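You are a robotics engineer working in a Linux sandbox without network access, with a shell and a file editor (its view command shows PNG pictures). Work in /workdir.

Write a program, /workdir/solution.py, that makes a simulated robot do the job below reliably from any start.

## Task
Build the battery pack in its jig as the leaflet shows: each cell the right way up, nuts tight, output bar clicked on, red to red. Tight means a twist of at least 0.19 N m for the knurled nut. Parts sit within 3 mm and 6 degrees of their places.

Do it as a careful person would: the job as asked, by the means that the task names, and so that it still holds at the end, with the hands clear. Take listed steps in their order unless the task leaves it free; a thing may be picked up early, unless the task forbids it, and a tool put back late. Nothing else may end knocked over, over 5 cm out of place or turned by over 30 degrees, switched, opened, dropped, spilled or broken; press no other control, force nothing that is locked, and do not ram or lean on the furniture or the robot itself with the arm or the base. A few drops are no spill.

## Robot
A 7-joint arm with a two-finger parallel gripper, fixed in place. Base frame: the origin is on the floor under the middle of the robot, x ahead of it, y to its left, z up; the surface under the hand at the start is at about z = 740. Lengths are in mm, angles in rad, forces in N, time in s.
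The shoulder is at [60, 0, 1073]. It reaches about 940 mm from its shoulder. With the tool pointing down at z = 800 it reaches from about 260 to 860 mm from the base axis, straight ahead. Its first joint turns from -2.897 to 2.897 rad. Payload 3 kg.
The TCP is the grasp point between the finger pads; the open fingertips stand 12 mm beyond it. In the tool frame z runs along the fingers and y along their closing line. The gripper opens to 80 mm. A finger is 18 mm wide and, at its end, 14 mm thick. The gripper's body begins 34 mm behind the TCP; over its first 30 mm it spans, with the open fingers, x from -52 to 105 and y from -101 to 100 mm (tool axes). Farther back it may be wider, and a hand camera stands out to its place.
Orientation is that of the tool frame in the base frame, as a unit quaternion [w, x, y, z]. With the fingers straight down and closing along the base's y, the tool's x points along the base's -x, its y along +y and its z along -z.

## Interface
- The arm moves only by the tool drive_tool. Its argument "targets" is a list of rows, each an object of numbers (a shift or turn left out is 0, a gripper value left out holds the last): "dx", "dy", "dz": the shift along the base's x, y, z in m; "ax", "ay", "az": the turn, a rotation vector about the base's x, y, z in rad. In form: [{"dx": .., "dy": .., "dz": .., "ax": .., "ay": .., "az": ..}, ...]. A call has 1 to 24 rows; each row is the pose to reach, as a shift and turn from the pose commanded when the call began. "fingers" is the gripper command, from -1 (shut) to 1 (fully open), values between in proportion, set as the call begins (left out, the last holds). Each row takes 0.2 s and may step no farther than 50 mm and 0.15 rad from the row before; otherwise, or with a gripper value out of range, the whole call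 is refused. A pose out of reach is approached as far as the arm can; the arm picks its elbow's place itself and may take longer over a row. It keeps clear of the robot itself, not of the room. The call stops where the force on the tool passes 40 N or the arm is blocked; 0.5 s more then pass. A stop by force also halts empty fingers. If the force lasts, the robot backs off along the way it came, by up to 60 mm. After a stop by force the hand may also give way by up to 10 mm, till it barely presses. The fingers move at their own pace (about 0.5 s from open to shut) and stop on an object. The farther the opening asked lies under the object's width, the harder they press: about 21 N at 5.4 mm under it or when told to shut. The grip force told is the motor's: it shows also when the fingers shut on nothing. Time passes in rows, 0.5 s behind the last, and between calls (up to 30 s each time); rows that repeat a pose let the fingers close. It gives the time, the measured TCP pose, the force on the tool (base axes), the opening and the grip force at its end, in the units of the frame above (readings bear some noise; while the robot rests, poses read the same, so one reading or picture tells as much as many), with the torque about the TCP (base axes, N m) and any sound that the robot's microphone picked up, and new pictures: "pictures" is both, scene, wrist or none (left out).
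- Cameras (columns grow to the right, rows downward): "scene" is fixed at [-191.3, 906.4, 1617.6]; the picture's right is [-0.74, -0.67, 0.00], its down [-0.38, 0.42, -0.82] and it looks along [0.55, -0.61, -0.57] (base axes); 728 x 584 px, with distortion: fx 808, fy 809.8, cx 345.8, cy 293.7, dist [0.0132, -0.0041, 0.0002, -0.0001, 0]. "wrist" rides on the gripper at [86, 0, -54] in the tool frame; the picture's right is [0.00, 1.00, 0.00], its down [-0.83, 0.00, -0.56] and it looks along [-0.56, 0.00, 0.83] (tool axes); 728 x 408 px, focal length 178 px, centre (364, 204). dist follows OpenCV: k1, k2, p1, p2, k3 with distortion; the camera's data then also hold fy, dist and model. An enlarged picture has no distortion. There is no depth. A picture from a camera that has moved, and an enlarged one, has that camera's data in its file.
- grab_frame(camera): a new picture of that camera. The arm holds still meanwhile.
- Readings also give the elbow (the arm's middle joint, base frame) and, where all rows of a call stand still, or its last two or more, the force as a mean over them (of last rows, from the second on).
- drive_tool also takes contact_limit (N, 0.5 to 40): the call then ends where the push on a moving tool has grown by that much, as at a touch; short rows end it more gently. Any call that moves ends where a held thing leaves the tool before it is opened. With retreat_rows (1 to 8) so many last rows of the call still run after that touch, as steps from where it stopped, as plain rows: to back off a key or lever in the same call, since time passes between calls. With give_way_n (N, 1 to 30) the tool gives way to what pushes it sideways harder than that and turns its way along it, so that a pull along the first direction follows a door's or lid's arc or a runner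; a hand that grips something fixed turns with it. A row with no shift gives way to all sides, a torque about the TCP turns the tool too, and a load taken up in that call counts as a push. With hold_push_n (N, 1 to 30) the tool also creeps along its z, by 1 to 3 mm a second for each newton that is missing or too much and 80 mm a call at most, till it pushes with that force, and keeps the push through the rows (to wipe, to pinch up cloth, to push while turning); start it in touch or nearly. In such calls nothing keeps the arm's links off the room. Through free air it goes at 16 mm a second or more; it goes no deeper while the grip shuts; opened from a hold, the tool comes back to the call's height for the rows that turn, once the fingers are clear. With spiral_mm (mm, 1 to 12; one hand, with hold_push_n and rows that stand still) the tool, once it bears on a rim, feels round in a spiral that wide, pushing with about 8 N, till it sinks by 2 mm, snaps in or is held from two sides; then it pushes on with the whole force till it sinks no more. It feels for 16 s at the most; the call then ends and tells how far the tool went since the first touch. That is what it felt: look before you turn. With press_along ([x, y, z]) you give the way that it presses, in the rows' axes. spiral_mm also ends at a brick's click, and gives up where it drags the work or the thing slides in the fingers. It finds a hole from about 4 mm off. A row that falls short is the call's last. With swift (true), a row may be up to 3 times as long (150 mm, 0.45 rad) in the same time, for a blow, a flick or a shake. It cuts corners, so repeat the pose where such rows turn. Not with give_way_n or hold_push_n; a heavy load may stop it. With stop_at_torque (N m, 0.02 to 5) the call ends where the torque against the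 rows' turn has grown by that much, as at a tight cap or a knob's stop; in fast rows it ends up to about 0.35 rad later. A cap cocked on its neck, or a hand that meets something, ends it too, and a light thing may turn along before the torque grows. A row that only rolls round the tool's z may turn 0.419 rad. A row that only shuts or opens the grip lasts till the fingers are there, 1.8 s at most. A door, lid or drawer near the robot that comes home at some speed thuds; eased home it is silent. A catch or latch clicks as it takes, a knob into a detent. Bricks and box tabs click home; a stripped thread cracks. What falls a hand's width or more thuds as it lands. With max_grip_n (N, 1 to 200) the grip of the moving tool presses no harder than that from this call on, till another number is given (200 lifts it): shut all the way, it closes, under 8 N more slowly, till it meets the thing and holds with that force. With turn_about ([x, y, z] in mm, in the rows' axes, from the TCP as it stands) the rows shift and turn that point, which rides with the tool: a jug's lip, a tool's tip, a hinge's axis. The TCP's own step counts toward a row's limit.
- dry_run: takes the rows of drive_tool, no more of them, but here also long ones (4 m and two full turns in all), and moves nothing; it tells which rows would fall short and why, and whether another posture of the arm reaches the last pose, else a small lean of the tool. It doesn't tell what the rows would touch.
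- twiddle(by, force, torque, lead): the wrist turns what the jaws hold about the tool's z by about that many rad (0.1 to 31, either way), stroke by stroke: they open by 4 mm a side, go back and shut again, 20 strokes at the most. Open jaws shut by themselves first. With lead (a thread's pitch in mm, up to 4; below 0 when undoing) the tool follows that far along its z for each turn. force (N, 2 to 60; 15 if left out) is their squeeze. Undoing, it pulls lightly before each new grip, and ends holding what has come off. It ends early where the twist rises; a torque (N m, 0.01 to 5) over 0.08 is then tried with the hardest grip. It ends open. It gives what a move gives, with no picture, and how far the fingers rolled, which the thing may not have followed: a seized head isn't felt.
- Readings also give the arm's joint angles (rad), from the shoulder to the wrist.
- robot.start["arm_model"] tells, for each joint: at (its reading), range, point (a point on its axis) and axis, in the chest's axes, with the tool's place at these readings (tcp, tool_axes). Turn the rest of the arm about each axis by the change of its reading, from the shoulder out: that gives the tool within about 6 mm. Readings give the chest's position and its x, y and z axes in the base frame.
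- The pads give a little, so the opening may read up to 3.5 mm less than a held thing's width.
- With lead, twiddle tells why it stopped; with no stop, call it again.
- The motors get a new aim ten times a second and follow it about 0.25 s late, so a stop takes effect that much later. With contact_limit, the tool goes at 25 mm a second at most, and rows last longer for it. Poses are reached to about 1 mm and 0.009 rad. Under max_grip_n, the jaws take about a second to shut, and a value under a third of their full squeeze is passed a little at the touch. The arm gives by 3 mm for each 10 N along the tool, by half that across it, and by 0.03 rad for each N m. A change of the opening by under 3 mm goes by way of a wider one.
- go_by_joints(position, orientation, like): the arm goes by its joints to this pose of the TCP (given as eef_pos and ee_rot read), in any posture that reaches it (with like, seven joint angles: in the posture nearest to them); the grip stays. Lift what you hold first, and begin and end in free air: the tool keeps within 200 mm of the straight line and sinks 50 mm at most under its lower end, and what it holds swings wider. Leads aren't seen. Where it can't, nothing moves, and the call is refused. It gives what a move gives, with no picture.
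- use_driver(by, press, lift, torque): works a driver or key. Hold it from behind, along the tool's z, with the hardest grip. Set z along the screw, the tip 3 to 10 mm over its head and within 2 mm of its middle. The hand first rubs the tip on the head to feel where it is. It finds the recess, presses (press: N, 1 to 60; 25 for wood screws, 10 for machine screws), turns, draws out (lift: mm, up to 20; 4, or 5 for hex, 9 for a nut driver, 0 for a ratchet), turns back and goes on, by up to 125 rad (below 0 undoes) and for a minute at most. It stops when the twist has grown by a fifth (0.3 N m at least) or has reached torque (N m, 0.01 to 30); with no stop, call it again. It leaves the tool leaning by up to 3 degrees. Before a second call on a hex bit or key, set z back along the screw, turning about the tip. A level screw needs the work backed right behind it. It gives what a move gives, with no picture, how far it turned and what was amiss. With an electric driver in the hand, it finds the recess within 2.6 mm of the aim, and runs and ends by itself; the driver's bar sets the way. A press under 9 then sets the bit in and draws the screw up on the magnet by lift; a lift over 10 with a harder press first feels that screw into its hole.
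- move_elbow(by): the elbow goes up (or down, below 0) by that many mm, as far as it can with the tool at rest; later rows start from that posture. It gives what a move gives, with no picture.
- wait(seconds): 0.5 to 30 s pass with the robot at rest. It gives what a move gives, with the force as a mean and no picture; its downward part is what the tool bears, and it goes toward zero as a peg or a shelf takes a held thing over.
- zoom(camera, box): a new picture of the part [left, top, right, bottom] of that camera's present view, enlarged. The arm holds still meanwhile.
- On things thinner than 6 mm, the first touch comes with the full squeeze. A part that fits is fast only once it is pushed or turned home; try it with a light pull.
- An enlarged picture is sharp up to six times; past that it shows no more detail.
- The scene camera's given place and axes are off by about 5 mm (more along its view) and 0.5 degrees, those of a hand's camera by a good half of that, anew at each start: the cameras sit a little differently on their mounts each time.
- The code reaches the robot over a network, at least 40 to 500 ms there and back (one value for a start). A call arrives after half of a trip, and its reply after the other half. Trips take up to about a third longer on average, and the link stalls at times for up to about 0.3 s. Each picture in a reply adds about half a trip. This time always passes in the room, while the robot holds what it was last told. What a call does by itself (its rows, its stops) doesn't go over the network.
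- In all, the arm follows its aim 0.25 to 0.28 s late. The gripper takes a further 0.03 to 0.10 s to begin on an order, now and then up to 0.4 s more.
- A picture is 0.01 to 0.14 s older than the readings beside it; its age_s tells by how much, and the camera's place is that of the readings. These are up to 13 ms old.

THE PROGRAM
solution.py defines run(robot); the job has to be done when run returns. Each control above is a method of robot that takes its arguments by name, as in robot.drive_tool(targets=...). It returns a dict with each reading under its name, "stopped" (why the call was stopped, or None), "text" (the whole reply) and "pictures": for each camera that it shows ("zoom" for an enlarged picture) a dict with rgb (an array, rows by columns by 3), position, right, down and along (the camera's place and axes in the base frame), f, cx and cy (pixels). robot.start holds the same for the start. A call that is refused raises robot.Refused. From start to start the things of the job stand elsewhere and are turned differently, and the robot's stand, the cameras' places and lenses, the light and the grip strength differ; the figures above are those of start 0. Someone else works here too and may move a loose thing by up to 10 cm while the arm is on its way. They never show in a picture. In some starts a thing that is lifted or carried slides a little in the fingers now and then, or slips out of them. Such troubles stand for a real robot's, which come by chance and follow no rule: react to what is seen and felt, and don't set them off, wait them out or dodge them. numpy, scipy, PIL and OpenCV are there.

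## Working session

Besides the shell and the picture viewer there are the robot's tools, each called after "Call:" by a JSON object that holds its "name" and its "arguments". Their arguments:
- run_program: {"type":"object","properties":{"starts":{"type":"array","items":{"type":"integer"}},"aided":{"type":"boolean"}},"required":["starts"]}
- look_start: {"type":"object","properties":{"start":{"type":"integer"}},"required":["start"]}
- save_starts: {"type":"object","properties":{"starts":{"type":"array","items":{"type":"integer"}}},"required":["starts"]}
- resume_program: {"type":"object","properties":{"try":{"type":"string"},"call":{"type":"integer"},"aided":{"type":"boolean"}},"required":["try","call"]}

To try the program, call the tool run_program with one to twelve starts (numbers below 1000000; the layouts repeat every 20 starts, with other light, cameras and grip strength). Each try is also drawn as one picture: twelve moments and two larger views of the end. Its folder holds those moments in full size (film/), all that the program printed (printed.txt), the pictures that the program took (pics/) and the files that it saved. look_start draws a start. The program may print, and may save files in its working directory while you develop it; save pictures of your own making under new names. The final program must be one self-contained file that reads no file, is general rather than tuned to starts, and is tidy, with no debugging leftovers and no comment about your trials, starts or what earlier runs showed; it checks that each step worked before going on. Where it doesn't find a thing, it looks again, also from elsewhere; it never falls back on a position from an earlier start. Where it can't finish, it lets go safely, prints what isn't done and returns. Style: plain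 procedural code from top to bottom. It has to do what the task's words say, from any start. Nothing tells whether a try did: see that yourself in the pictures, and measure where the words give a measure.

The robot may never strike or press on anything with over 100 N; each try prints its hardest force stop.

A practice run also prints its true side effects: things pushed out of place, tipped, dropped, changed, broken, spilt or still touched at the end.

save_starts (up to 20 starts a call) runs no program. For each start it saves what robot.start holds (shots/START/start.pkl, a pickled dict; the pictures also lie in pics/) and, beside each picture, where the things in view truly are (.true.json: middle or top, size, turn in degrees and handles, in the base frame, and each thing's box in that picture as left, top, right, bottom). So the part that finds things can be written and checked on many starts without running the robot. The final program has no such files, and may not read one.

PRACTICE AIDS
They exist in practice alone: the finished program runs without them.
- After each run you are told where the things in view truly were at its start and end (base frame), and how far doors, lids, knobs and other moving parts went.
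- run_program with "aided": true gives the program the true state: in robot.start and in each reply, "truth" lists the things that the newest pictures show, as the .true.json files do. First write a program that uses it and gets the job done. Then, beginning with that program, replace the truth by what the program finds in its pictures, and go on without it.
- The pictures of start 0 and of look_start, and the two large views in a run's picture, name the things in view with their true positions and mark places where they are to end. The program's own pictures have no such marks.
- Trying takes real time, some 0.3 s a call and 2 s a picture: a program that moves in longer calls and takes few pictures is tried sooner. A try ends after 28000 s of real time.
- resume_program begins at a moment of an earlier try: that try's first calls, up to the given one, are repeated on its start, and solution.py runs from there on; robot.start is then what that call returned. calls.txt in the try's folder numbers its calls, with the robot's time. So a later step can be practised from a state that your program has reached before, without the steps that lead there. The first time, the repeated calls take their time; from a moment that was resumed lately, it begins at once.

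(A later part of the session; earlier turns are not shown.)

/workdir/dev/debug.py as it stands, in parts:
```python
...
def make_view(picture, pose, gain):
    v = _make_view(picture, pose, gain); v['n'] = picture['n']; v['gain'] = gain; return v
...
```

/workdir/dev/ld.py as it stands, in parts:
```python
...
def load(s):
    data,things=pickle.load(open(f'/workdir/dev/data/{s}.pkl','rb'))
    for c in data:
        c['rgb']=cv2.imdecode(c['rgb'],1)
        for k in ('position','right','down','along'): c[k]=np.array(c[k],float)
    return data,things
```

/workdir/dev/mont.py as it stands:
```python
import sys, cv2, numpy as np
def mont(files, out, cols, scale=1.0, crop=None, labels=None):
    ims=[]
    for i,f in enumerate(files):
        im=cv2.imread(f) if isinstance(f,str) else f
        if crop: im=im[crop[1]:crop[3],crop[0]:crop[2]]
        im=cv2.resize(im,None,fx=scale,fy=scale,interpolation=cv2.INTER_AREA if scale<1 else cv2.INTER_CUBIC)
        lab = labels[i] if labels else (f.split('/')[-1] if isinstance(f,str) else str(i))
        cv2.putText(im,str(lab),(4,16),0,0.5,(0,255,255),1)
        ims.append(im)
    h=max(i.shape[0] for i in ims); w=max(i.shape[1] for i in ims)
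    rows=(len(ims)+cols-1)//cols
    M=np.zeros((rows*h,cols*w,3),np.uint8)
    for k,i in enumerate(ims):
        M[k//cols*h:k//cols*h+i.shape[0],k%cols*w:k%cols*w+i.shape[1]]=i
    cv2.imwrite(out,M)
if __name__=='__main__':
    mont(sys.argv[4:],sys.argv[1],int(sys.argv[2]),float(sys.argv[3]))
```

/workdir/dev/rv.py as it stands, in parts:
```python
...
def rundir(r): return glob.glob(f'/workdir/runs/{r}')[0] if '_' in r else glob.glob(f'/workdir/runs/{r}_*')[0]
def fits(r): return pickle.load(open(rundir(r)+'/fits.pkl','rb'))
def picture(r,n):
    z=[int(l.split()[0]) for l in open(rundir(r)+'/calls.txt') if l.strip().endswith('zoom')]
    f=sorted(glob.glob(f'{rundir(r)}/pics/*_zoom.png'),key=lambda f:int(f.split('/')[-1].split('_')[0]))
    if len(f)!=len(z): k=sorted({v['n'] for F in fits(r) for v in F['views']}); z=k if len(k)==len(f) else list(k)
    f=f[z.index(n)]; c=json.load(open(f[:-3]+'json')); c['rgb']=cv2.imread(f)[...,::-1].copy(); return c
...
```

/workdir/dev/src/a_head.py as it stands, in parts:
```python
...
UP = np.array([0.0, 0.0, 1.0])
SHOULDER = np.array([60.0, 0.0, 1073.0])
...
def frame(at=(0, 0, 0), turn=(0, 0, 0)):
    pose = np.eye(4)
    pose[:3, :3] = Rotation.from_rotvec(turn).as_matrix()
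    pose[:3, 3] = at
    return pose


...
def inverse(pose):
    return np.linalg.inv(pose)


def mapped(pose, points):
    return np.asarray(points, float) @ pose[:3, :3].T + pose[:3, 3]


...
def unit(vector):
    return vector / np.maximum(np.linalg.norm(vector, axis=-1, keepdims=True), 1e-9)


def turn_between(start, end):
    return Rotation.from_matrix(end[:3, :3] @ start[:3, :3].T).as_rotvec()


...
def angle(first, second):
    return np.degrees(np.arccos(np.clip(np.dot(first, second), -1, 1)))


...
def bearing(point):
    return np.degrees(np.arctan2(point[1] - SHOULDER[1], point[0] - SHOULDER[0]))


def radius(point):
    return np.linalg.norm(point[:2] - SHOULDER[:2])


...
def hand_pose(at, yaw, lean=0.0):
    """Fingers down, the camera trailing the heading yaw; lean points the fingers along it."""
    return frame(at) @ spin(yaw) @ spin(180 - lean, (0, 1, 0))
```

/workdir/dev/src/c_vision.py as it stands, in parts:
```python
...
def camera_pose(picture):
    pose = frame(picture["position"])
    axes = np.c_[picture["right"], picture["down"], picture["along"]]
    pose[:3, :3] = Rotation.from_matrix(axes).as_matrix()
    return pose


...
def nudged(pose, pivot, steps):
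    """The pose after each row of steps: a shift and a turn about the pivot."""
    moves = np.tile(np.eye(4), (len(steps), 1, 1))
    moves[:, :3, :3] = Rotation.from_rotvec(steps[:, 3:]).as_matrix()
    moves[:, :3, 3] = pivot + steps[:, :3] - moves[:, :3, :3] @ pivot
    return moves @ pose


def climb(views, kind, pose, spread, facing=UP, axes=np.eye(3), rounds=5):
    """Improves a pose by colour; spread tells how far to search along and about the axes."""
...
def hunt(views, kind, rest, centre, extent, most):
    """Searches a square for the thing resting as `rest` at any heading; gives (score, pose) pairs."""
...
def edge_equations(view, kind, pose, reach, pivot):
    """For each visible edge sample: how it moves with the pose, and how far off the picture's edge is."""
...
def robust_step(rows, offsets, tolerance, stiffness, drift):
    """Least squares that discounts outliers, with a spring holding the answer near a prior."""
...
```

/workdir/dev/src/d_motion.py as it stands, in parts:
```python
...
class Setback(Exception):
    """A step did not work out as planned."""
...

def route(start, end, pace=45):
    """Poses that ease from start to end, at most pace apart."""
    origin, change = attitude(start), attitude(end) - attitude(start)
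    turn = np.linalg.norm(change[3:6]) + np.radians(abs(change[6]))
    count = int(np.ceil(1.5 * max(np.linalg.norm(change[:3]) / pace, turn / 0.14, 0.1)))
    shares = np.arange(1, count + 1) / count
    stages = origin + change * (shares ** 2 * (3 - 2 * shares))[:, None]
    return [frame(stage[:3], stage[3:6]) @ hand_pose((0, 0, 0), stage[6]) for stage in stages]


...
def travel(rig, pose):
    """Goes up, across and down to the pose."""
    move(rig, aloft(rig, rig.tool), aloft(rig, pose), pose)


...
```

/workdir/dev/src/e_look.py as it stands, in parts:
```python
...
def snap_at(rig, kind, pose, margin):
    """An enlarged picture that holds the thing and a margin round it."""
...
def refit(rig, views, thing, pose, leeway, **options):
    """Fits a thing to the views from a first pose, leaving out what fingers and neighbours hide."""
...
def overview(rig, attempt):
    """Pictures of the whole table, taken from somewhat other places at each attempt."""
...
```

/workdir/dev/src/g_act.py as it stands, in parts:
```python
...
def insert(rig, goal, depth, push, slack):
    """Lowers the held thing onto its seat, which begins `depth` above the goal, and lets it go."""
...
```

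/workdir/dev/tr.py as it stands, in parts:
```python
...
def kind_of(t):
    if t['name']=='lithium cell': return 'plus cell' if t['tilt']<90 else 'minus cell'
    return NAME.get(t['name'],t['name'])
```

```bash
cd /workdir; cat dev/src/e_look.py dev/src/f_plan.py
```

```text
# ---------------------------------------------------------------- looking

def snap(rig, box):
    picture = rig.robot.zoom(camera="wrist", box=[int(side) for side in box])["pictures"]["zoom"]
    if rig.gain is None:
        rig.gain = np.float32(PALETTE["table"][0] / np.median(picture["rgb"].reshape(-1, 3), axis=0))
    view = make_view(picture, camera_pose(picture) @ rig.mount, rig.gain)
    view["hand"] = (rig.tool, [block(rectangle(*half[:2], *middle[:2]), middle[2] - half[2], middle[2] + half[2])
                               for middle, half in hand_boxes(rig.gap)[:7]])
    return view


def snap_at(rig, kind, pose, margin):
    """An enlarged picture that holds the thing and a margin round it."""
    lens = {"pose": rig.tool @ rig.lens, "f": rig.focal, "centre": np.array([364, 204])}
    corners = mapped(pose, SHAPES[kind]["corners"])
    spots = pixels(lens, corners)
    room = margin * rig.focal / np.linalg.norm(corners.mean(0) - lens["pose"][:3, 3])
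    half = lens["centre"] * np.clip(((np.ptp(spots, axis=0) / 2 + room) / lens["centre"]).max(), 0.18, 1)
    middle = np.clip((spots.min(0) + spots.max(0)) / 2, half, 2 * lens["centre"] - half)
    return snap(rig, np.r_[middle - half, middle + half].round())


def refit(rig, views, thing, pose, leeway, **options):
    """Fits a thing to the views from a first pose, leaving out what fingers and neighbours hide."""
    near = [(other["pose"], [solid for solid in SHAPES[other["kind"]]["solids"] if solid["opaque"]])
            for other in rig.things
            if other is not thing and other["kind"] != "board" and apart(other["pose"], pose) < 170]
    for view in views:
        view["blockers"] = [view["hand"], *near]
    return fit(views, thing["kind"], pose, leeway, **options)


def facing_of(pose):
    """The way up as the thing has it."""
    return pose[2, :3]


def pin_down(rig, views, thing):
    """Finds a loose thing's full pose near where it is thought to be; tells whether it is there."""
    kind, pose = thing["kind"], thing["pose"]
    starts, leeway = [pose], [6, 6, 6, 0.3, 0.3, 0.3]
    if SHAPES[kind]["span"] < 45:
        pivot = mapped(pose, SHAPES[kind]["edges"][:, :3].mean(0))
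        level = frame(pivot) @ swing(pose[:3, 2], UP) @ frame(-pivot) @ pose
        tilts = np.vstack([np.zeros((1, 7)), ring(0.35, 0, count=6), ring(0.7, 0, count=8)])[:, :3]
        starts += list(nudged(level, pivot, np.c_[0 * tilts, tilts]))
    best = refit(rig, views, thing, pose, leeway)
    for start in starts:
        if best[0] < 0.88:
            start = climb(views, kind, start, [4, 4, 4, 0.02, 0.02, 0.05], facing_of(start))[1]
            best = max(best, refit(rig, views, thing, start, leeway), key=first)
    agreement, thing["pose"] = best
    return agreement > 0.55 and likeness(views, kind, best[1][None], facing_of(best[1]))[0] > 0.35


def calibrate(rig, jig):
    """Looks at the jig from all round, which tells both its pose and how the camera sits on the hand."""
    views, ahead = [], bearing(jig["pose"][:3, 3])
    for heading, lean, distance in ((0, -25, 200), (-90, 0, 165), (0, 22, 185), (90, 0, 165), (180, -22, 180)):
        travel(rig, hand_pose(jig["pose"][:3, 3], ahead + heading, lean) @ frame((0, 0, -distance)))
        views.append(snap_at(rig, "jig", jig["pose"], 5))
    leeway = np.array([10, 10, 10, 0.002, 0.002, 0.1, 4, 4, 4, 0.01, 0.01, 0.01])
    drift = np.zeros(12)
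    for rough in (True, False, False):
        pivot, equations = jig["pose"][:3, 3], []
        for view in views:
            pose = climb([view], "jig", jig["pose"], [4, 4, 2, 0, 0, 0.03])[1] if rough else jig["pose"]
            agreement, pose = refit(rig, [view], jig, pose, [4, 4, 4, 0.01, 0.01, 0.05])
            rows, offsets, found, _ = edge_equations(view, "jig", pose, 0.5, pivot)
            shift = np.r_[mapped(pose @ inverse(jig["pose"]), pivot) - pivot, turn_between(jig["pose"], pose)]
            pull, axes = rows[:, :3], view["pose"][:3, :3]
            lever = rows[:, 3:] + np.cross(pivot - view["pose"][:3, 3], pull)
            if agreement > 0.6:
                equations.append(np.c_[rows, -pull @ axes, -lever @ axes, offsets + rows @ shift][found])
        if len(equations) < 3:
            raise Setback("the jig was not seen well enough")
        equations = np.vstack(equations)
        step = robust_step(equations[:, :12], equations[:, 12], 0.7, np.diag(leeway ** -2), drift)
        drift, correction = drift + step, frame(step[6:9], step[9:])
        jig["pose"], rig.mount = nudged(jig["pose"], pivot, step[None, :6])[0], rig.mount @ correction
        for view in views:
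            view["pose"] = view["pose"] @ correction
    rig.table = jig["pose"][2, 3]


def overview(rig, attempt):
    """Pictures of the whole table, taken from somewhat other places at each attempt."""
    aside, views = (0, 9, -9)[attempt % 3], []
    set_fingers(rig, 80)
    for distance, degrees in ((500, -24), (640, -25), (640, 8), (640, 40), (500, 38), (480, 7)):
        pose = hand_pose(polar(distance, degrees + aside, 1080), degrees + aside, -12)
        if views:
            move(rig, pose)
        else:
            unwind(rig, pose)
        views.append(snap(rig, (121, 0, 607, 272)))
    return views


def lying(kind, degrees, height, axis=(0, 1, 0)):
    """The thing tipped over by so many degrees, its lowest point at that height."""
    pose = spin(degrees, axis)
    return raised(pose, height - mapped(pose, SHAPES[kind]["corners"])[:, 2].min())


def covers(thing, point, margin):
    """Whether a point lies over the thing's foot."""
    corners = SHAPES[thing["kind"]]["corners"]
    local = mapped(inverse(thing["pose"]), point)
    return ((local > corners.min(0) - margin) & (local < corners.max(0) + margin))[:2].all()


def plausible(rig, kind, pose):
    """Whether a thing can lie there: not in a picture on the leaflet, and not within another thing."""
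    middle = mapped(pose, SHAPES[kind]["middle"])
    for other in rig.things:
        if other["kind"] == "leaflet":
            x, y, _ = mapped(inverse(other["pose"]), middle)
            if x > 0 and abs(y) < 220 + x:
                return False
        elif other["kind"] not in ("board", "rack") and covers(other, middle, 4):
            return False
    return True


def survey(rig, views):
    """Finds everything that is not yet built in."""
    rig.things = [thing for thing in rig.things if thing["fixed"] or covers(rig.jig, thing["pose"][:3, 3], 0)]
    centre = np.array([620, 100])
    for kind, count, rests in INVENTORY:
        missing = count - sum(thing["kind"] == kind for thing in rig.things)
        if missing <= 0:
            continue
        found = [find for degrees, height in rests
                 for find in hunt(views, kind, lying(kind, degrees, rig.table + height), centre, 620, missing + 3)]
        for score, pose in sorted(found, key=first, reverse=True):
            if missing and score > 0.45 and plausible(rig, kind, pose):
                thing = {"kind": kind, "pose": pose, "fixed": False, "score": score}
                thing["pose"] = refit(rig, views, thing, pose, [3, 3, 3, 0.01, 0.01, 0.05])[1]
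                rig.things.append(thing)
                missing -= 1


def forget(rig, thing):
    rig.things = [other for other in rig.things if other is not thing]


def inspect(rig, thing):
    """Looks at a thing from two sides; gives the views."""
    middle, views = mapped(thing["pose"], SHAPES[thing["kind"]]["middle"]), []
    distance = np.clip(radius(middle) + 30, 400, 810)
    for side in sorted((-1, 1), key=lambda side: side * (bearing(middle) - bearing(rig.tool[:3, 3]))):
        ahead = bearing(middle) + side * np.degrees(45 / distance)
        lean = np.clip((distance - 740) / 4.5, 0, 16)
        pose = hand_pose(polar(distance, ahead, rig.table + 250), ahead, lean)
        travel(rig, pose @ spin(side * 25))
        views.append(snap_at(rig, thing["kind"], thing["pose"], 60))
    if not pin_down(rig, views, thing):
        forget(rig, thing)
        raise Setback(f"the {thing['kind']} is not where it was seen")
    return views

# ---------------------------------------------------------------- choosing where the hand goes

ALL_ROUND = range(0, 360, 15)
PIN_GRIPS = [(11.8, (0, 0, 22), ALL_ROUND, (0, 10, 20), 0)]
CELL_GRIPS = [(21, (0, 0, 65), ALL_ROUND, (0, 10, 20, 30), 0)]

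# Ways to hold each part: width, place of the TCP, headings, pitches, and how much it is disliked.
GRIPS = {
    "plus cell": CELL_GRIPS, "minus cell": CELL_GRIPS,
    "blue bus bar": PIN_GRIPS, "red bus bar": PIN_GRIPS, "black bus bar": PIN_GRIPS,
    "upper holder": [(72, (x, 0, 18), (0, 180), (0, 10, 20, 30), abs(x) / 20) for x in (0, 20, -20, 40, -40)]
    + [(34, (x, 0, 16), (0, 180), (0, 10, 20, 30), 4) for x in (72, -72)]
    + [(56, (0, 0, 25.8), (90, 270), (0,), 3)],
    "lid": [(72, (x, 0, z), (0, 180), (0, 10), abs(x) / 20 + z - 10) for x in (0, 20, -20, 40, -40) for z in (10, 12.7)]
    + [(34, (x, 0, z), (0, 180), (0, 10), z - 6) for x in (72, -72) for z in (10, 12.7)],
    "nut": [(24.8, (0, 0, z), ALL_ROUND, (0, 10, 20), (z - 15) / 2) for z in (15, 18)],
    "output bar": [(26, (x, 0, 19), (0, 180), (0, 10, 20), abs(x) / 8) for x in (0, 25, -25)]}
AMPLE = 7


def clearance(pose, opening, cloud):
    """How near the hand comes to the points on its way straight down to the pose."""
    corners = mapped(pose, hand_corners(opening))
    cloud = cloud[((cloud > corners.min(0) - AMPLE) & (cloud < corners.max(0) + AMPLE)).all(1)]
    local, up, room = mapped(inverse(pose), cloud), pose[2, :3], AMPLE
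    for middle, half in hand_boxes(opening):
        for rise in (0, 7, 15, 25, 40, 60, 85):
            room = (abs(local - rise * up - middle) - half).max(1).min(initial=room)
    return room


def cloud_of(things):
    return np.vstack([np.zeros((0, 3))] + [mapped(thing["pose"], SHAPES[thing["kind"]]["cloud"]) for thing in things])


def best_pose(rig, thing, options):
    """Of options (dislike, hand pose, opening, the thing's pose, ...), the best that reaches and is clear."""
    others = [other for other in rig.things if other is not thing]
    around = cloud_of([other for other in others if other["kind"] != "board"])
    best, top = None, -np.inf
    for option in sorted(options, key=first):
        dislike, hand, opening, pose = option[:4]
        if AMPLE - dislike <= top:
            break
        if not reachable(hand) or not reachable(aloft(rig, hand)):
            continue
        below = cloud_of([{**thing, "pose": pose}] + [other for other in others if other["kind"] == "board"])
        if mapped(hand, hand_corners(opening))[:, 2].min() < rig.table + 0.3 or clearance(hand, opening, below) < 0.3:
            continue
        room = clearance(hand, opening, around)
        if room > 1.2 and room - dislike > top:
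            best, top = option, room - dislike
    return best


def awkwardness(hand):
    lean, roll = angle(hand[:3, 2], -UP), abs(90 - angle(hand[:3, 1], UP))
    return 0.04 * lean + 0.08 * roll + abs(twist(hand) - 45) / 200 + 50 * (lean > 52)


def squared(thing):
    """The pose of a round thing, spun so that its y axis is level and, if it stands, across the arm."""
    pose = thing["pose"].copy()
    if SHAPES[thing["kind"]]["repeat"] == 0:
        axis = pose[:3, 2]
        toward = axis if angle(axis, UP) > 6 else pose[:3, 3] - SHOULDER
        side = unit(np.cross(UP, toward))
        ahead = unit(np.cross(side, axis))
        pose[:3, :2] = np.c_[ahead, np.cross(axis, ahead)]
    return pose


def plan_grasp(rig, thing):
    """Gives the hand's pose in the thing's frame, the opening to come with and the width to hold."""
    thing["pose"], options = squared(thing), []
    for width, at, headings, pitches, dislike in GRIPS[thing["kind"]]:
        for heading in headings:
            for pitch in {sign * pitch for pitch in pitches for sign in (1, -1)}:
                hand = thing["pose"] @ hand_pose(at, heading, pitch)
                failed = sum(np.abs(hand - tried).max() < 4 and np.abs(hand - tried)[:3, :3].max() < 0.3
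                             for tried in rig.failed)
                for spare, squeeze in ((12, 0), (7, 2)):
                    options.append((dislike + squeeze + 3 * failed + 0.12 * abs(pitch) + awkwardness(hand),
                                    hand, min(80, width + spare), thing["pose"], width))
    best = best_pose(rig, thing, options)
    if not best:
        raise Setback(f"the hand cannot get at the {thing['kind']}")
    return inverse(thing["pose"]) @ best[1], best[2], best[4]


def plan_place(rig, goals):
    """Of the poses that the held thing may take, the one that suits the hand best, or None."""
    hands = [goal @ inverse(rig.held["grip"]) for goal in goals]
    best = best_pose(rig, rig.held, [(awkwardness(hand), hand, min(80, rig.held["width"] + 6), goal)
                                     for hand, goal in zip(hands, goals)])
    return best[3] if best else None


def free_places(rig):
    """Poses for the held thing on the bare table, well clear of everything and within easy reach."""
    spots = np.array([polar(distance, degrees, rig.table)
                      for distance in range(400, 700, 25) for degrees in range(-36, 46, 3)])
    room = cKDTree(cloud_of(rig.things)[:, :2]).query(spots[:, :2])[0] - SHAPES[rig.held["kind"]]["span"]
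    merit = np.minimum(room, 70) - np.linalg.norm(spots - rig.tool[:3, 3], axis=1) / 30
    return [frame(spot) @ spin(heading) for spot in spots[np.argsort(-merit)[:3]] for heading in range(0, 360, 30)]
```

```bash
cd /workdir; cat dev/src/g_act.py dev/src/h_run.py; cat dev/debug.py
```

```text
# ---------------------------------------------------------------- handling the parts

def look_in_hand(rig):
    """Measures how the held thing sits in the fingers now."""
    thing, axes = rig.held, rig.tool[:3, :3]
    pose = rig.tool @ thing["grip"]
    view = snap_at(rig, thing["kind"], pose, 10)
    leeway = np.array([1.5, 0.7, 0.8, 0.015, 0.03, 0.03])
    agreement, found = refit(rig, [view], thing, pose, leeway, axes=axes)
    if agreement < 0.75:
        for spread in (3, 8):
            start = climb([view], thing["kind"], pose, [spread, 0.3, spread, 0.01, spread / 40, 0.03], axes=axes)[1]
            other = refit(rig, [view], thing, start, leeway * (3, 1, 5, 1, 4, 2), axes=axes)
            agreement, found = max((agreement, found), other, key=first)
    if agreement < 0.5:
        raise Setback(f"the {thing['kind']} does not sit well in the fingers")
    thing["grip"] = inverse(rig.tool) @ found


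def pick(rig, thing, views):
    kind = thing["kind"]
    grasp, opening, width = plan_grasp(rig, thing)
    rig.failed.append(thing["pose"] @ grasp)
    hover = raised(thing["pose"] @ grasp, 40)
    travel(rig, hover)
    settle(rig, hover, 1.5)
    view = snap_at(rig, kind, thing["pose"], 15)
    agreement, pose = refit(rig, [view], thing, thing["pose"], [1, 1, 1, 0.02, 0.02, 0.02])
    if agreement < 0.5 or apart(pose, thing["pose"]) > 3:
        raise Setback(f"the {kind} has been moved")
    thing["pose"] = refit(rig, [*views, view], thing, thing["pose"], [1, 1, 1, 0.02, 0.02, 0.02])[1]
    target = thing["pose"] @ grasp
    set_fingers(rig, opening)
    feel(rig, raised(target, 2), 5, pace=5)
    if rig.tool[2, 3] > target[2, 3] + 5:
        raise Setback(f"something is in the way at the {kind}")
    settle(rig, target, 0.8)
    set_fingers(rig, 0)
    slip = (inverse(rig.tool) @ target)[:3, 3] * (1, 0, 1)
    thing.update(grip=frame(slip) @ inverse(grasp), width=width)
    rig.held = thing
    forget(rig, thing)
    check_hold(rig)
    if feel(rig, raised(rig.tool, 25), 20, pace=5)["stopped"]:
        release(rig)
        raise Setback(f"the {kind} is stuck")
    rig.failed.pop()


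def release(rig):
    """Opens the fingers where they are and draws them up."""
    thing, rig.held = rig.held, None
    thing["pose"] = rig.tool @ thing["grip"]
    rig.things.append(thing)
    set_fingers(rig, thing["width"] + 7)
    feel(rig, raised(rig.tool, 25), 10, pace=5)


def put_down(rig):
    """Stands the held thing on the bare table."""
    place = plan_place(rig, free_places(rig))
    if place is None:
        raise Setback(f"there is no place to put the {rig.held['kind']} down")
    travel(rig, raised(place, 20) @ inverse(rig.held["grip"]))
    feel(rig, raised(place, -15) @ inverse(rig.held["grip"]), 5)
    release(rig)


def height_over(rig, goal):
    return (rig.tool @ rig.held["grip"])[2, 3] - goal[2, 3]


def insert(rig, goal, depth, push, slack):
    """Lowers the held thing onto its seat, which begins `depth` above the goal, and lets it go."""
    for _ in range(4):
        travel(rig, aloft(rig, goal @ inverse(rig.held["grip"])))
        look_in_hand(rig)
        target = goal @ inverse(rig.held["grip"])
        settle(rig, aloft(rig, target), 1.5)
        if not feel(rig, raised(target, depth + 4), 5, pace=5)["stopped"]:
            settle(rig, raised(target, depth + 3), 0.5)
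            feel(rig, raised(target, -5), push)
        if slack < height_over(rig, goal) < depth + 2:
            drive(rig, [rig.tool] * 4, hold_push_n=push + 2, spiral_mm=3, press_along=[0, 0, -1])
            check_hold(rig)
        if height_over(rig, goal) < slack:
            release(rig)
            return
        feel(rig, raised(rig.tool, depth + 5), 15, pace=4)
    raise Setback(f"the {rig.held['kind']} does not go onto its seat")


def look_back(rig, thing):
    """Looks at a thing just let go of in the jig, and follows the jig if it has given way."""
    jig = rig.jig
    move(rig, aloft(rig, rig.tool))
    set_fingers(rig, 80)
    view = snap_at(rig, "jig", jig["pose"], 10)
    agreement, pose = refit(rig, [view], jig, jig["pose"], [0.4, 0.4, 0.01, 1e-4, 1e-4, 0.006], reaches=(2, 1, 0.5))
    if agreement > 0.6:
        shift = pose @ inverse(jig["pose"])
        for other in rig.things:
            if other["fixed"]:
                other["pose"] = shift @ other["pose"]
    agreement, pose = refit(rig, [view], thing, thing["pose"], [0.7, 0.7, 3, 0.02, 0.02, 0.02])
    if agreement > 0.55:
        thing["pose"] = pose
    return agreement > 0.55


def seated(thing, goals, slack):
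    corners = SHAPES[thing["kind"]]["corners"]
    errors = np.array([mapped(thing["pose"], corners) - mapped(goal, corners) for goal in goals])
    level = abs(errors[..., 2]).max(1) < slack + 0.5
    centred = np.linalg.norm(errors[..., :2], axis=2).max(1) < 3 + 1.5 * (len(goals) > 2)
    return (level & centred).any()


def recover(rig, attempt):
    """Frees the hand and looks at the whole table anew."""
    if rig.held:
        put_down(rig)
    survey(rig, overview(rig, attempt))


def install(rig, kind, seat, depth, push, slack):
    """Brings a part of that kind to its seat, given in the jig's frame; gives the part."""
    turns = [frame(seat) @ spin(degrees) for degrees in range(0, 360, SHAPES[kind]["repeat"] or 15)]
    rig.failed, lost = [], False
    for attempt in range(8):
        try:
            if lost:
                recover(rig, attempt)
            lost, goals = False, rig.jig["pose"] @ turns
            loose = [thing for thing in rig.things if thing["kind"] == kind and not thing["fixed"]]
            if not loose:
                raise Setback(f"no {kind} is to be seen")
            thing = min(loose, key=lambda thing: apart(thing["pose"], goals[0]))
            views = inspect(rig, thing)
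            if not seated(thing, goals, slack):
                pick(rig, thing, views)
                goal = plan_place(rig, goals)
                if goal is None:
                    put_down(rig)
                    continue
                insert(rig, goal, depth, push, slack)
                if not look_back(rig, thing) or not seated(thing, rig.jig["pose"] @ turns, slack):
                    continue
            thing["fixed"] = True
            return thing
        except Setback as setback:
            print(f"Trying again: {setback}.")
            lost = True
    raise Setback(f"the {kind} could not be put in")


def measure_nut(rig, nut):
    """Finds how high the nut sits on its stud; gives the room between it and the lid."""
    view = snap_at(rig, "nut", nut["pose"], 12)
    fits = [refit(rig, [view], nut, raised(nut["pose"], rise), [0.3, 0.3, 3, 0.01, 0.01, 0.01]) for rise in (0, -3, 3)]
    agreement, pose = max(fits, key=first)
    if agreement < 0.5:
        raise Setback("the nut is not seen on its stud")
    nut["pose"] = raised(nut["pose"], pose[2, 3] - nut["pose"][2, 3])
    return nut["pose"][2, 3] - rig.table - LID_TOP


def twiddle(rig, nut, turn):
    """Turns the nut down by at most `turn` rad; tells whether it has come tight."""
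    top = mapped(nut["pose"], [0, 0, 15])
    heading = bearing(top) + np.clip(twist(rig.tool), -100, 190)
    hand = hand_pose(top, heading)
    if np.linalg.norm(rig.tool[:3, 3] - top) > 6:
        travel(rig, raised(hand, 25))
        set_fingers(rig, 36)
        settle(rig, raised(hand, 25), 1.0)
        feel(rig, hand, 5, pace=4)
    settle(rig, hand, 0.6)
    reply = note(rig, rig.robot.twiddle(by=float(np.clip(turn, 0.5, 31)), force=15, torque=0.3, lead=1))
    nut["pose"] = raised(nut["pose"], rig.tool[2, 3] - top[2])
    reason = reply["stopped"] or ""
    figures = re.findall(r"([\d.]+) N m", reason)
    return "torque asked" in reason or (bool(figures) and float(figures[-1]) >= 0.21)


def run_down(rig, nut):
    """Spins the nut until it is just clear of the lid, so that the lid stays level."""
    for _ in range(8):
        room = measure_nut(rig, nut)
        if room < 1 or twiddle(rig, nut, (room - 0.5) * 2 * np.pi):
            return
    raise Setback("the nut does not go down its stud")


def tighten(rig, nut):
    for _ in range(8):
        tight = twiddle(rig, nut, 31)
        if measure_nut(rig, nut) < 1.5 and tight:
            return
    raise Setback("the nut does not come tight")

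# ---------------------------------------------------------------- the job

LID_TOP = 91.7


def find_jig(rig):
    """Finds the jig, sets the camera right by it, and then finds all the rest."""
    for attempt in range(3):
        views, mount = overview(rig, attempt), rig.mount
        score, pose = max(hunt(views, "jig", frame((0, 0, rig.table)), np.array([620, 100]), 450, 3),
                          key=first, default=(0, None))
        if score > 0.45:
            rig.jig = {"kind": "jig", "pose": pose, "fixed": True}
            rig.things = [rig.jig]
            calibrate(rig, rig.jig)
            for view in views:
                view["pose"] = view["pose"] @ inverse(mount) @ rig.mount
            survey(rig, views)
            return
    raise Setback("the jig is not to be seen")


def build(rig, steps):
    """Does the leaflet's steps, taking each off the list once it is checked."""
    find_jig(rig)
    for number, (x, y) in enumerate(HOLES):
        install(rig, "minus cell" if number // 2 % 2 else "plus cell", (x, y, 10), depth=17, push=10, slack=2)
    steps.pop(0)
    install(rig, "upper holder", (0, 0, 66), depth=40, push=10, slack=2)
    steps.pop(0)
    for colour, x in zip(("black", "blue", "red"), PINS):
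        install(rig, f"{colour} bus bar", (x, 0, 80), depth=5, push=6, slack=1.5)
    steps.pop(0)
    install(rig, "lid", (0, 0, 86.7), depth=21, push=10, slack=2)
    steps.pop(0)
    first = install(rig, "nut", (STUDS[0], 0, 98), depth=8, push=8, slack=4)
    run_down(rig, first)
    second = install(rig, "nut", (STUDS[1], 0, 98), depth=8, push=8, slack=4)
    for nut in (second, first, second):
        tighten(rig, nut)
    steps.pop(0)
    install(rig, "output bar", (0, 0, 92), depth=16, push=14, slack=1.5)
    steps.pop(0)


def run(robot):
    rig = SimpleNamespace(robot=robot, table=740.0, mount=np.eye(4), gain=None, things=[], held=None, failed=[])
    note(rig, robot.start)
    picture = robot.start["pictures"]["wrist"]
    rig.lens, rig.focal = inverse(rig.tool) @ camera_pose(picture), picture["f"]
    steps = ["the cells", "the upper holder", "the bus bars", "the lid", "the nuts", "the output bar"]
    try:
        build(rig, steps)
        print("The battery pack is built.")
    except (Setback, robot.Refused) as setback:
        print(f"Stopped: {setback}. Not done: {', '.join(steps)}.")
    try:
        if rig.held:
            put_down(rig)
        move(rig, raised(rig.tool, max(0, rig.table + 260 - rig.tool[2, 3])))
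    except (Setback, robot.Refused) as setback:
        print(f"The hand could not be cleared: {setback}.")

# ================================================================ debug wrapper
import time as _time, pickle as _pickle, traceback as _tb
np.set_printoptions(precision=2, suppress=True, linewidth=200)
_D = SimpleNamespace(fits=[], n=0, truth=[], t0=_time.time(), calls=0, log=open('log.txt', 'w'), clock=0, rig=None, spent={})
def _log(*a):
    print(f'[{_D.calls} {_D.clock:.0f}s]', *a, file=_D.log, flush=True)
_SKIP = ('chest', 'elbow', 'clock', 'eef_pos', 'ee_rot', 'wrist_force', 'ft_torque', 'finger_gap', 'grasp_force', 'joint', 'mean force', 'truth')
class _Robot:
    def __init__(self, robot):
        self._r = robot; self.start = robot.start; self.Refused = robot.Refused
    def __getattr__(self, name):
        def call(**kw):
            t = _time.time(); r = getattr(self._r, name)(**kw); _D.spent[name] = _D.spent.get(name, 0) + _time.time() - t; _D.calls += 1; _D.clock = r.get('clock', _D.clock)
            if r.get('truth'): _D.truth = r['truth']
            extra = '|'.join(l for l in r['text'].split('\n') if l and not l.startswith(_SKIP))
            if name == 'zoom':
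                _D.n += 1; r['pictures']['zoom']['n'] = _D.calls
            else:
                o = {k: v for k, v in kw.items() if k not in ('targets', 'like', 'position', 'orientation')}
                _log('    .', name[:5], len(kw.get('targets', [])), o, r.get('eef_pos'), 'F', r.get('wrist_force'), 'gap', r.get('finger_gap'), extra[:260])
            return r
        return call
_make_view = make_view
def make_view(picture, pose, gain):
    v = _make_view(picture, pose, gain); v['n'] = picture['n']; v['gain'] = gain; return v
_NAME = {'pack lid': 'lid', 'knurled nut': 'nut', 'cell stand': 'rack', 'pack board': 'board', 'cell holder': 'jig', 'lithium cell': 'cell'}
def _err(kind, pose):
    c = mapped(pose, SHAPES[kind]['middle'])
    T = [t for t in _D.truth if kind.endswith(_NAME.get(t['name'], t['name']))]
    if not T: return ''
    t = min(T, key=lambda t: np.linalg.norm(c - t['centre']))
    return f"err {(c - t['centre']).round(1)} true tilt {t.get('tilt')} yaw {t.get('yaw')}"
def _show(kind, pose):
    return f"{pose[:3, 3].round(1)} tilt {angle(pose[:3, 2], UP):.1f} yaw {np.degrees(np.arctan2(pose[1, 0], pose[0, 0])):.1f} {_err(kind, pose)}"
_refit = refit
def refit(rig, views, thing, pose, leeway, **o):
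    import sys
    who = sys._getframe(1).f_code.co_name
    a, p = _refit(rig, views, thing, pose, leeway, **o)
    _D.fits.append(dict(who=who, kind=thing['kind'], start=pose, pose=p, agree=a, leeway=leeway, o=o, tool=rig.tool, gap=rig.gap,
                        views=[{k: v[k] for k in ('n', 'pose', 'gain', 'f', 'centre', 'hand')} for v in views],
                        things=[(t['kind'], t['pose']) for t in rig.things if t is not thing]))
    _log('  fit', who, [v['n'] for v in views], thing['kind'], f'{a:.2f}', 'moved', (p - pose)[:3, 3].round(1), np.degrees(turn_between(pose, p)).round(1), _show(thing['kind'], p),
         f"score {thing['score']:.2f}" if who == 'survey' else '')
    return a, p
def _wrap(name, after=None):
    f = globals()[name]
    def g(rig, *a, **k):
        _log(name, *[x['kind'] if isinstance(x, dict) else x for x in a if isinstance(x, (dict, str, int, float, tuple))])
        t = _time.time()
        try: r = f(rig, *a, **k)
        except Setback as e:
            _log('!!', name, e); raise
        if after: _log(name, '->', after(rig, r, *a), f'({_time.time() - t:.1f}s)')
        return r
    globals()[name] = g
def _hand(h): return f'{h[:3, 3].round(1)} twist {twist(h):.0f} lean {angle(h[:3, 2], -UP):.0f}'
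_wrap('calibrate', lambda rig, r, jig: f"mount {rig.mount[:3, 3]} {turn_between(np.eye(4), rig.mount) * 1000} jig {_show('jig', jig['pose'])}")
_wrap('survey', lambda rig, r, v: len(rig.things))
_wrap('plan_grasp', lambda rig, r, t: f"at {r[0][:3, 3]} pitch {angle(r[0][:3, 2], -UP):.0f} open {r[1]} {_hand(t['pose'] @ r[0])}")
_wrap('plan_place', lambda rig, r, g: None if r is None else _hand(r @ inverse(rig.held['grip'])))
_wrap('look_in_hand', lambda rig, r: rig.held['grip'][:3, 3])
_wrap('measure_nut', lambda rig, r, n: f'{r:.2f}')
for _n in ('install', 'put_down', 'recover', 'insert', 'look_back', 'twiddle', 'pick'): _wrap(_n)
_height_over = height_over
def height_over(rig, goal):
    h = _height_over(rig, goal); _log('  height', f'{h:.2f}', 'off', ((rig.tool @ rig.held['grip']) - goal)[:2, 3]); return h
_settle = settle
def settle(rig, pose, tol):
    c = _D.calls; _settle(rig, pose, tol); _log('  settled', _D.calls - c, (rig.tool - pose)[:3, 3].round(1), (1000 * turn_between(pose, rig.tool)).round())
_seated = seated
def seated(thing, goals, slack):
    r = _seated(thing, goals, slack); _log('  seated', r, (thing['pose'] - goals[0])[:3, 3].round(1)); return r
_run = run
def run(robot):
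    try: _run(_Robot(robot))
    except Exception: print(_tb.format_exc()[-900:])
    finally:
        _pickle.dump(_D.fits, open('fits.pkl', 'wb'))
        print(f'calls {_D.calls} pictures {_D.n} clock {_D.clock:.0f} real {_time.time() - _D.t0:.0f} cpu {_time.process_time():.0f}', {k: round(v) for k, v in _D.spent.items()})
```

View /workdir/start0/pics/000_scene.png

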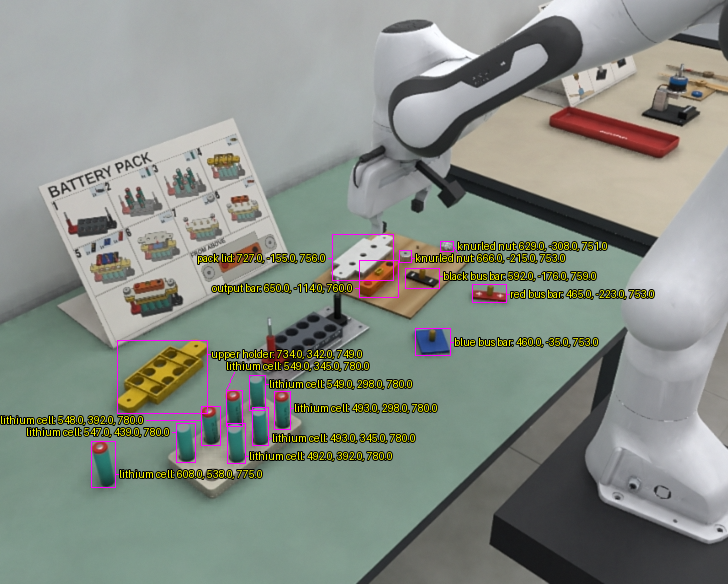

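```bash
cd /workdir; cat dev/rv.py; cat dev/ld.py; cat dev/tr.py; cat dev/t_hunt.py; ls dev dev/data runs; ls runs/019_start0 runs/019_start0/pics | head -30
```

```text
import sys,pickle,json,glob; sys.path.insert(0,'/workdir/dev')
from tr import *
from ld import load as ldata
exec(src('h'))
def rundir(r): return glob.glob(f'/workdir/runs/{r}')[0] if '_' in r else glob.glob(f'/workdir/runs/{r}_*')[0]
def fits(r): return pickle.load(open(rundir(r)+'/fits.pkl','rb'))
def picture(r,n):
    z=[int(l.split()[0]) for l in open(rundir(r)+'/calls.txt') if l.strip().endswith('zoom')]
    f=sorted(glob.glob(f'{rundir(r)}/pics/*_zoom.png'),key=lambda f:int(f.split('/')[-1].split('_')[0]))
    if len(f)!=len(z): k=sorted({v['n'] for F in fits(r) for v in F['views']}); z=k if len(k)==len(f) else list(k)
    f=f[z.index(n)]; c=json.load(open(f[:-3]+'json')); c['rgb']=cv2.imread(f)[...,::-1].copy(); return c
def views_of(r,F):
    V=[]
    for v in F['views']:
        c=picture(r,v['n']); w=make_view(c,v['pose'],v['gain']); w['rgb']=c['rgb']; w['n']=v['n']
        w['hand']=v.get('hand',(np.eye(4),[])); V.append(w)
    return V
def rig_of(F):
    return SimpleNamespace(things=[dict(kind=k,pose=p,fixed=False) for k,p in F['things']],tool=F['tool'],gap=F['gap'],table=740.,failed=[],held=None)
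def overlay(v,kind,pose,size=400,pad=14,bright=1.0):
    scale=float(np.clip(size/(np.ptp(pixels(v,mapped(pose,SHAPES[kind]['corners'])),axis=0).max()+2*pad),0.8,5))
    im=cv2.resize(np.clip(v['rgb'][...,::-1]*bright,0,255).astype(np.uint8),None,fx=scale,fy=scale,interpolation=cv2.INTER_CUBIC)
    P=edges_seen(kind,mapped(inverse(pose),v['pose'][:3,3]))[:,:3]
    U=(pixels(v,mapped(pose,P))+0.5)*scale-0.5
    for u in U: cv2.circle(im,tuple((u*16).astype(int)),22,(255,0,255),-1,cv2.LINE_AA,4)
    lo=np.maximum(U.min(0)-pad*scale,0).astype(int); hi=(U.max(0)+pad*scale).astype(int)
    im=im[lo[1]:hi[1],lo[0]:hi[0]]; k=size/max(im.shape[:2])
    return cv2.resize(im,None,fx=k,fy=k,interpolation=cv2.INTER_AREA)
def best(r,who,kind=None,n=None):
    G={}
    for F in fits(r):
        key=tuple(v['n'] for v in F['views'])
        if F['who']==who and (kind is None or kind in F['kind']) and (n is None or n in key):
            key=(key,F['kind'],id(F) if who=='survey' else 0)
            if key not in G or F['agree']>G[key]['agree']: G[key]=F
    return list(G.values())
if __name__=='__main__':
    ims=[];lab=[]
    for spec in sys.argv[4:]:
        r,who,n=spec.split(':')
        for F in best(r,who,*((None,int(n)) if n.isdigit() else (n,))):
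            for v in views_of(r,F):
                ims.append(overlay(v,F['kind'],F['pose'],float(sys.argv[3]))); lab.append(f"{v['n']} {F['agree']:.2f}")
    mont(ims,sys.argv[1],int(sys.argv[2]),1.0,labels=lab)
import pickle,cv2,numpy as np
def load(s):
    data,things=pickle.load(open(f'/workdir/dev/data/{s}.pkl','rb'))
    for c in data:
        c['rgb']=cv2.imdecode(c['rgb'],1)
        for k in ('position','right','down','along'): c[k]=np.array(c[k],float)
    return data,things
import sys; sys.path.insert(0,'/workdir/dev')
import glob,numpy as np,cv2
from ld import load
from mont import mont
np.set_printoptions(precision=2,suppress=True,linewidth=200)
def src(upto='z'):
    return '\n'.join(open(f).read() for f in sorted(glob.glob('/workdir/dev/src/*.py')) if f.split('/')[-1][0]<=upto)
NAME={'upper holder':'upper holder','pack lid':'lid','knurled nut':'nut','cell stand':'rack','pack board':'board','cell holder':'jig'}
def kind_of(t):
    if t['name']=='lithium cell': return 'plus cell' if t['tilt']<90 else 'minus cell'
    return NAME.get(t['name'],t['name'])
import sys,time; sys.path.insert(0,'dev')
from tr import *
exec(src('c'))
COUNT={'plus cell':4,'minus cell':4,'nut':2}
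REST={'lid':14,'plus cell':3,'minus cell':5,'rack':0,'jig':0,'board':0,'leaflet':0}
out={}
for s in map(int,sys.argv[1:]):
    data,things=load(s)
    g=np.array(PALETTE['table'][0],np.float32)/np.median(np.vstack([c['rgb'].reshape(-1,3) for c in data[:3]]),0).astype(np.float32)
    V=[make_view(c,camera_pose(c),g) for c in data[:3]]
    line_='';t0=time.time();out[s]={}
    for k in SHAPES:
        F=sorted(hunt(V,k,frame((0,0,740+REST.get(k,3))),np.array([620,100]),620 if k!='leaflet' else 520,COUNT.get(k,1)+2),key=lambda f:-f[0])
        out[s][k]=F
        T=[t for t in things if kind_of(t)==k]
        o=[]
        for sc,p in F[:COUNT.get(k,1)+1]:
            d=min([np.linalg.norm(mapped(p,SHAPES[k]['middle'])[:2]-t['centre'][:2]) for t in T]+[99]) if T else -1
            o.append(f'{sc*100:.0f}'+('' if d<0 else '*' if d>8 else '' if d<4 else '~'))
        line_+=f' {k[:5]}:'+','.join(o)
    print(s,f'{time.time()-t0:.0f}s',line_)
import pickle; pickle.dump(out,open(f'dev/data/hunt{sys.argv[1]}.p','wb'))
dev:
base.py
cal1.npy
cal1.py
cal2.py
collect_motion.py
data
debug.py
eng.py
f_black.png
f_blue.png
f_cellm.png
f_cellp.png
f_lid.png
f_nut.png
f_out.png
f_red.png
f_upper.png
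fin_a.png
fin_b.png
geo.py
geo2.py
ld.py
m1.png
m2.png
m3.png
make.sh
mont.py
rv.py
src
t_hunt.py
tr.py
util.py

dev/data:
0.pkl
1.pkl
10.pkl
11.pkl
12.pkl
13.pkl
14.pkl
15.pkl
16.pkl
17.pkl
18.pkl
19.pkl
2.pkl
3.pkl
4.pkl
5.pkl
6.pkl
7.pkl
8.pkl
9.pkl
hunt0.p
hunt10.p

runs:
002_start0
003_start0
004_start0
005_start0
006_start0
007_start0
007_start1
007_start2
007_start3
007_start4
007_start5
007_start6
007_start7
007_start8
007_start9
008_start0
009_start0
010_start0
011_start0
012_start0
013_start0
014_start1
014_start2
015_start0
015_start10
015_start3
015_start4
015_start5
015_start6
015_start7
015_start8
015_start9
016_start11
016_start12
016_start13
016_start14
016_start15
016_start16
016_start17
016_start18
016_start19
017_start0
018_start0
019_start0
019_start1
019_start2
019_start3
019_start4
019_start5
runs/019_start0:
calls.txt
film
film.png
fits.pkl
log.txt
pics
printed.txt
solution.py

runs/019_start0/pics:
000_scene.json
000_scene.png
000_wrist.json
000_wrist.png
004_zoom.json
004_zoom.png
007_zoom.json
007_zoom.png
009_zoom.json
009_zoom.png
012_zoom.json
012_zoom.png
014_zoom.json
014_zoom.png
017_zoom.json
017_zoom.png
020_zoom.json
020_zoom.png
024_zoom.json
```

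```bash
cd /workdir; python3 - <<'EOF'
import re
p='dev/src/e_look.py'; s=open(p).read()
a=s.index('def calibrate('); b=s.index('def overview(')
s=s[:a]+'''def circle_jig(rig, jig):
    """Close pictures of the jig from all round."""
    views, ahead = [], bearing(jig["pose"][:3, 3])
    for heading, lean, distance in ((0, -25, 200), (-90, 0, 165), (0, 22, 185), (90, 0, 165), (180, -22, 180)):
        travel(rig, within_reach(hand_pose(jig["pose"][:3, 3], ahead + heading, lean) @ frame((0, 0, -distance))))
        views.append(snap_at(rig, "jig", jig["pose"], 5))
    return views


def calibrate(rig, jig, views):
    """Works out from views of the jig both its pose and how the camera sits on the hand."""
    leeway = np.array([10, 10, 10, 0.002, 0.002, 0.1, 3, 3, 3, 0.006, 0.006, 0.006])
    drift = np.zeros(12)
    for rough in (True, False, False):
        pivot, equations = jig["pose"][:3, 3], []
        for view in views:
            pose = climb([view], "jig", jig["pose"], [4, 4, 2, 0, 0, 0.03])[1] if rough else jig["pose"]
            agreement, pose = refit(rig, [view], jig, pose, [4, 4, 4, 0.01, 0.01, 0.05])
            rows, offsets, found, _ = edge_equations(view, "jig", pose, 0.5, pivot)
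            shift = np.r_[mapped(pose @ inverse(jig["pose"]), pivot) - pivot, turn_between(jig["pose"], pose)]
            pull, axes = rows[:, :3], view["pose"][:3, :3]
            lever = rows[:, 3:] + np.cross(pivot - view["pose"][:3, 3], pull)
            if agreement > 0.6:
                equations.append(np.c_[rows, -pull @ axes, -lever @ axes, offsets + rows @ shift][found])
        if len(equations) < 5:
            raise Setback("the jig was not seen well enough")
        equations = np.vstack(equations)
        step = robust_step(equations[:, :12], equations[:, 12], 0.7, np.diag(leeway ** -2), drift)
        drift, correction = drift + step, frame(step[6:9], step[9:])
        jig["pose"], rig.mount = nudged(jig["pose"], pivot, step[None, :6])[0], rig.mount @ correction
        for view in views:
            view["pose"] = view["pose"] @ correction
    rig.table = jig["pose"][2, 3]


'''+s[b:]
open(p,'w').write(s)
p='dev/src/d_motion.py'; s=open(p).read()
s=s.replace('''def route(start''','''def within_reach(pose):
    """The pose, drawn toward the robot or away from it as far as the arm needs."""
    inward = np.r_[unit(SHOULDER[:2] - pose[:2, 3]), 0] * np.sign(radius(pose[:3, 3]) - 500)
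    shifted = (frame(inward * by) @ pose for by in range(0, 200, 5))
    return next(filter(reachable, shifted), pose)


def route(start''')
open(p,'w').write(s)
EOF
cat > dev/t_cal.py <<'EOF'
import sys; sys.path.insert(0,'/workdir/dev')
from rv import *
import rv
for r in sys.argv[1:]:
    s=int(r.split('start')[1])%20
    FS=fits(r); T=[t for t in ldata(s)[1] if kind_of(t)=='jig'][0]
    ns=[int(l.split()[0]) for l in open(rundir(r)+'/calls.txt') if l.strip().endswith('zoom')][:11]
    g=FS[0]['views'][0]['gain']; V=[]
    for n in ns:
        c=picture(r,n); v=make_view(c,camera_pose(c),g); v['hand']=(np.eye(4),[]); v['n']=n; V.append(v)
    sc,p=max(hunt(V[:6],'jig',frame((0,0,740)),np.array([620,100]),450,3),key=lambda f:f[0])
    jig=dict(kind='jig',pose=p,fixed=True); rig=SimpleNamespace(things=[jig],mount=np.eye(4))
    calibrate(rig,jig,V)
    p=jig['pose']
    print(r,'mount',rig.mount[:3,3],turn_between(np.eye(4),rig.mount)*1000,'jig',p[:3,3],'yaw %.2f tilt %.2f'%(np.degrees(np.arctan2(p[1,0],p[0,0])),angle(p[:3,2],UP)),'true',T['centre'],T['yaw'])
    print('   ',[f"{refit(rig,[v],jig,p,[.01]*3+[1e-4]*3,reaches=(0.5,))[0]:.2f}" for v in V])
    pickle.dump(rig.mount,open(f'/workdir/dev/data/mount_{r}.p','wb'))
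EOF
export OMP_NUM_THREADS=1; time python3 dev/t_cal.py 019_start0 019_start1 019_start2 019_start4 019_start5; grep -h "calibrate ->" runs/019_start*/log.txt
```

```text
[25 50s] calibrate -> mount [-2.15 -1.6  -0.59] [-3.   -1.16 -2.53] jig [620.8 119.9 740. ] tilt 0.1 yaw 90.0  (22.1s)
[25 55s] calibrate -> mount [ 3.57  1.9  -3.88] [ 0.9 -2.5  7.2] jig [669.3  69.9 739.8] tilt 0.0 yaw 89.6  (22.8s)
[25 51s] calibrate -> mount [-0.55 -5.04  2.67] [ 1.88 -6.37 18.52] jig [620.7  69.7 740.1] tilt 0.1 yaw 89.0  (22.3s)
[25 47s] calibrate -> mount [-1.72 -1.36  2.39] [-4.62  4.33 -6.8 ] jig [619.3 120.5 740. ] tilt 0.0 yaw 90.3  (22.3s)
[25 52s] calibrate -> mount [ 0.26 -1.15  3.26] [2.93 0.96 2.16] jig [619.6 120.4 739.9] tilt 0.0 yaw 89.8  (23.3s)Traceback (most recent call last):
  File "/workdir/dev/t_cal.py", line 6, in <module>
    FS=fits(r); T=[t for t in ldata(s)[1] if kind_of(t)=='jig'][0]
                  ~~~~~~~~~~~~~~~~~~~~~~~~~~~~~~~~~~~~~~~~~~~~~^^^
IndexError: list index out of range

real	0m0.941s
user	0m0.830s
sys	0m0.060s
```

```bash
cd /workdir; python3 - <<'EOF'
import sys; sys.path.insert(0,'dev')
from ld import load
d,t=load(0)
for x in t: print(x)
EOF
cat runs/019_start0/pics/000_scene.json | head -30; ls shots 2>/dev/null | head -30
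```

```text
{'name': 'lithium cell', 'centre': [608.0, 538.0, 775.0], 'size': [21.0, 21.0, 70.0], 'yaw': 73.0, 'tilt': 0, 'foot_top_z': [740.0, 810.0]}
{'name': 'lithium cell', 'centre': [549.0, 345.0, 780.0], 'size': [21.0, 21.0, 70.0], 'yaw': -89.0, 'tilt': 0, 'foot_top_z': [745.0, 815.0]}
{'name': 'lithium cell', 'centre': [492.0, 392.0, 780.0], 'size': [21.0, 21.0, 70.0], 'yaw': -89.0, 'tilt': 180, 'foot_top_z': [745.0, 815.0]}
{'name': 'lithium cell', 'centre': [547.0, 439.0, 780.0], 'size': [21.0, 21.0, 70.0], 'yaw': -89.0, 'tilt': 180, 'foot_top_z': [745.0, 815.0]}
{'name': 'lithium cell', 'centre': [493.0, 298.0, 780.0], 'size': [21.0, 21.0, 70.0], 'yaw': -89.0, 'tilt': 0, 'foot_top_z': [745.0, 815.0]}
{'name': 'lithium cell', 'centre': [548.0, 392.0, 780.0], 'size': [21.0, 21.0, 70.0], 'yaw': -89.0, 'tilt': 0, 'foot_top_z': [745.0, 815.0]}
{'name': 'lithium cell', 'centre': [493.0, 345.0, 780.0], 'size': [21.0, 21.0, 70.0], 'yaw': -89.0, 'tilt': 180, 'foot_top_z': [745.0, 815.0]}
{'name': 'lithium cell', 'centre': [549.0, 298.0, 780.0], 'size': [21.0, 21.0, 70.0], 'yaw': -89.0, 'tilt': 180, 'foot_top_z': [745.0, 815.0]}
{'name': 'upper holder', 'centre': [734.0, 342.0, 749.0], 'size': [192.0, 72.0, 18.0], 'yaw': -79.0, 'tilt': 0, 'foot_top_z': [740.0, 758.0]}
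{'name': 'red bus bar', 'centre': [465.0, -223.0, 753.0], 'size': [24.0, 64.0, 27.0], 'yaw': -58.0, 'tilt': 0, 'foot_top_z': [740.0, 767.0]}
{'name': 'blue bus bar', 'centre': [460.0, -35.0, 753.0], 'size': [50.0, 64.0, 27.0], 'yaw': -131.0, 'tilt': 0, 'foot_top_z': [740.0, 767.0]}
{'name': 'black bus bar', 'centre': [592.0, -176.0, 759.0], 'size': [24.0, 64.0, 27.0], 'yaw': -81.0, 'tilt': 0, 'foot_top_z': [746.0, 773.0]}
{'name': 'pack lid', 'centre': [727.0, -155.0, 756.0], 'size': [192.0, 72.0, 5.0], 'yaw': -81.0, 'tilt': 0, 'foot_top_z': [754.0, 759.0]}
{'name': 'knurled nut', 'centre': [666.0, -215.0, 753.0], 'size': [25.0, 25.0, 15.0], 'yaw': -81.0, 'tilt': 0, 'foot_top_z': [746.0, 761.0]}
{'name': 'knurled nut', 'centre': [629.0, -308.0, 751.0], 'size': [25.0, 25.0, 15.0], 'yaw': 20.0, 'tilt': 38, 'foot_top_z': [736.0, 766.0]}
{'name': 'output bar', 'centre': [650.0, -114.0, 760.0], 'size': [108.0, 26.0, 29.0], 'yaw': -81.0, 'tilt': 0, 'foot_top_z': [746.0, 775.0]}
{"position": [-191.3, 906.4, 1617.6], "right": [-0.7434, -0.6689, 0.0], "down": [-0.3788, 0.4211, -0.8241], "along": [0.5512, -0.6126, -0.5664], "f": 808.0, "cx": 345.8, "cy": 293.7, "fy": 809.8, "dist": [0.0132, -0.0041, 0.0002, -0.0001, 0], "model": "radial", "age_s": 0.117}0
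1
10
11
12
13
14
15
16
17
18
19
2
3
4
5
6
7
8
9
```

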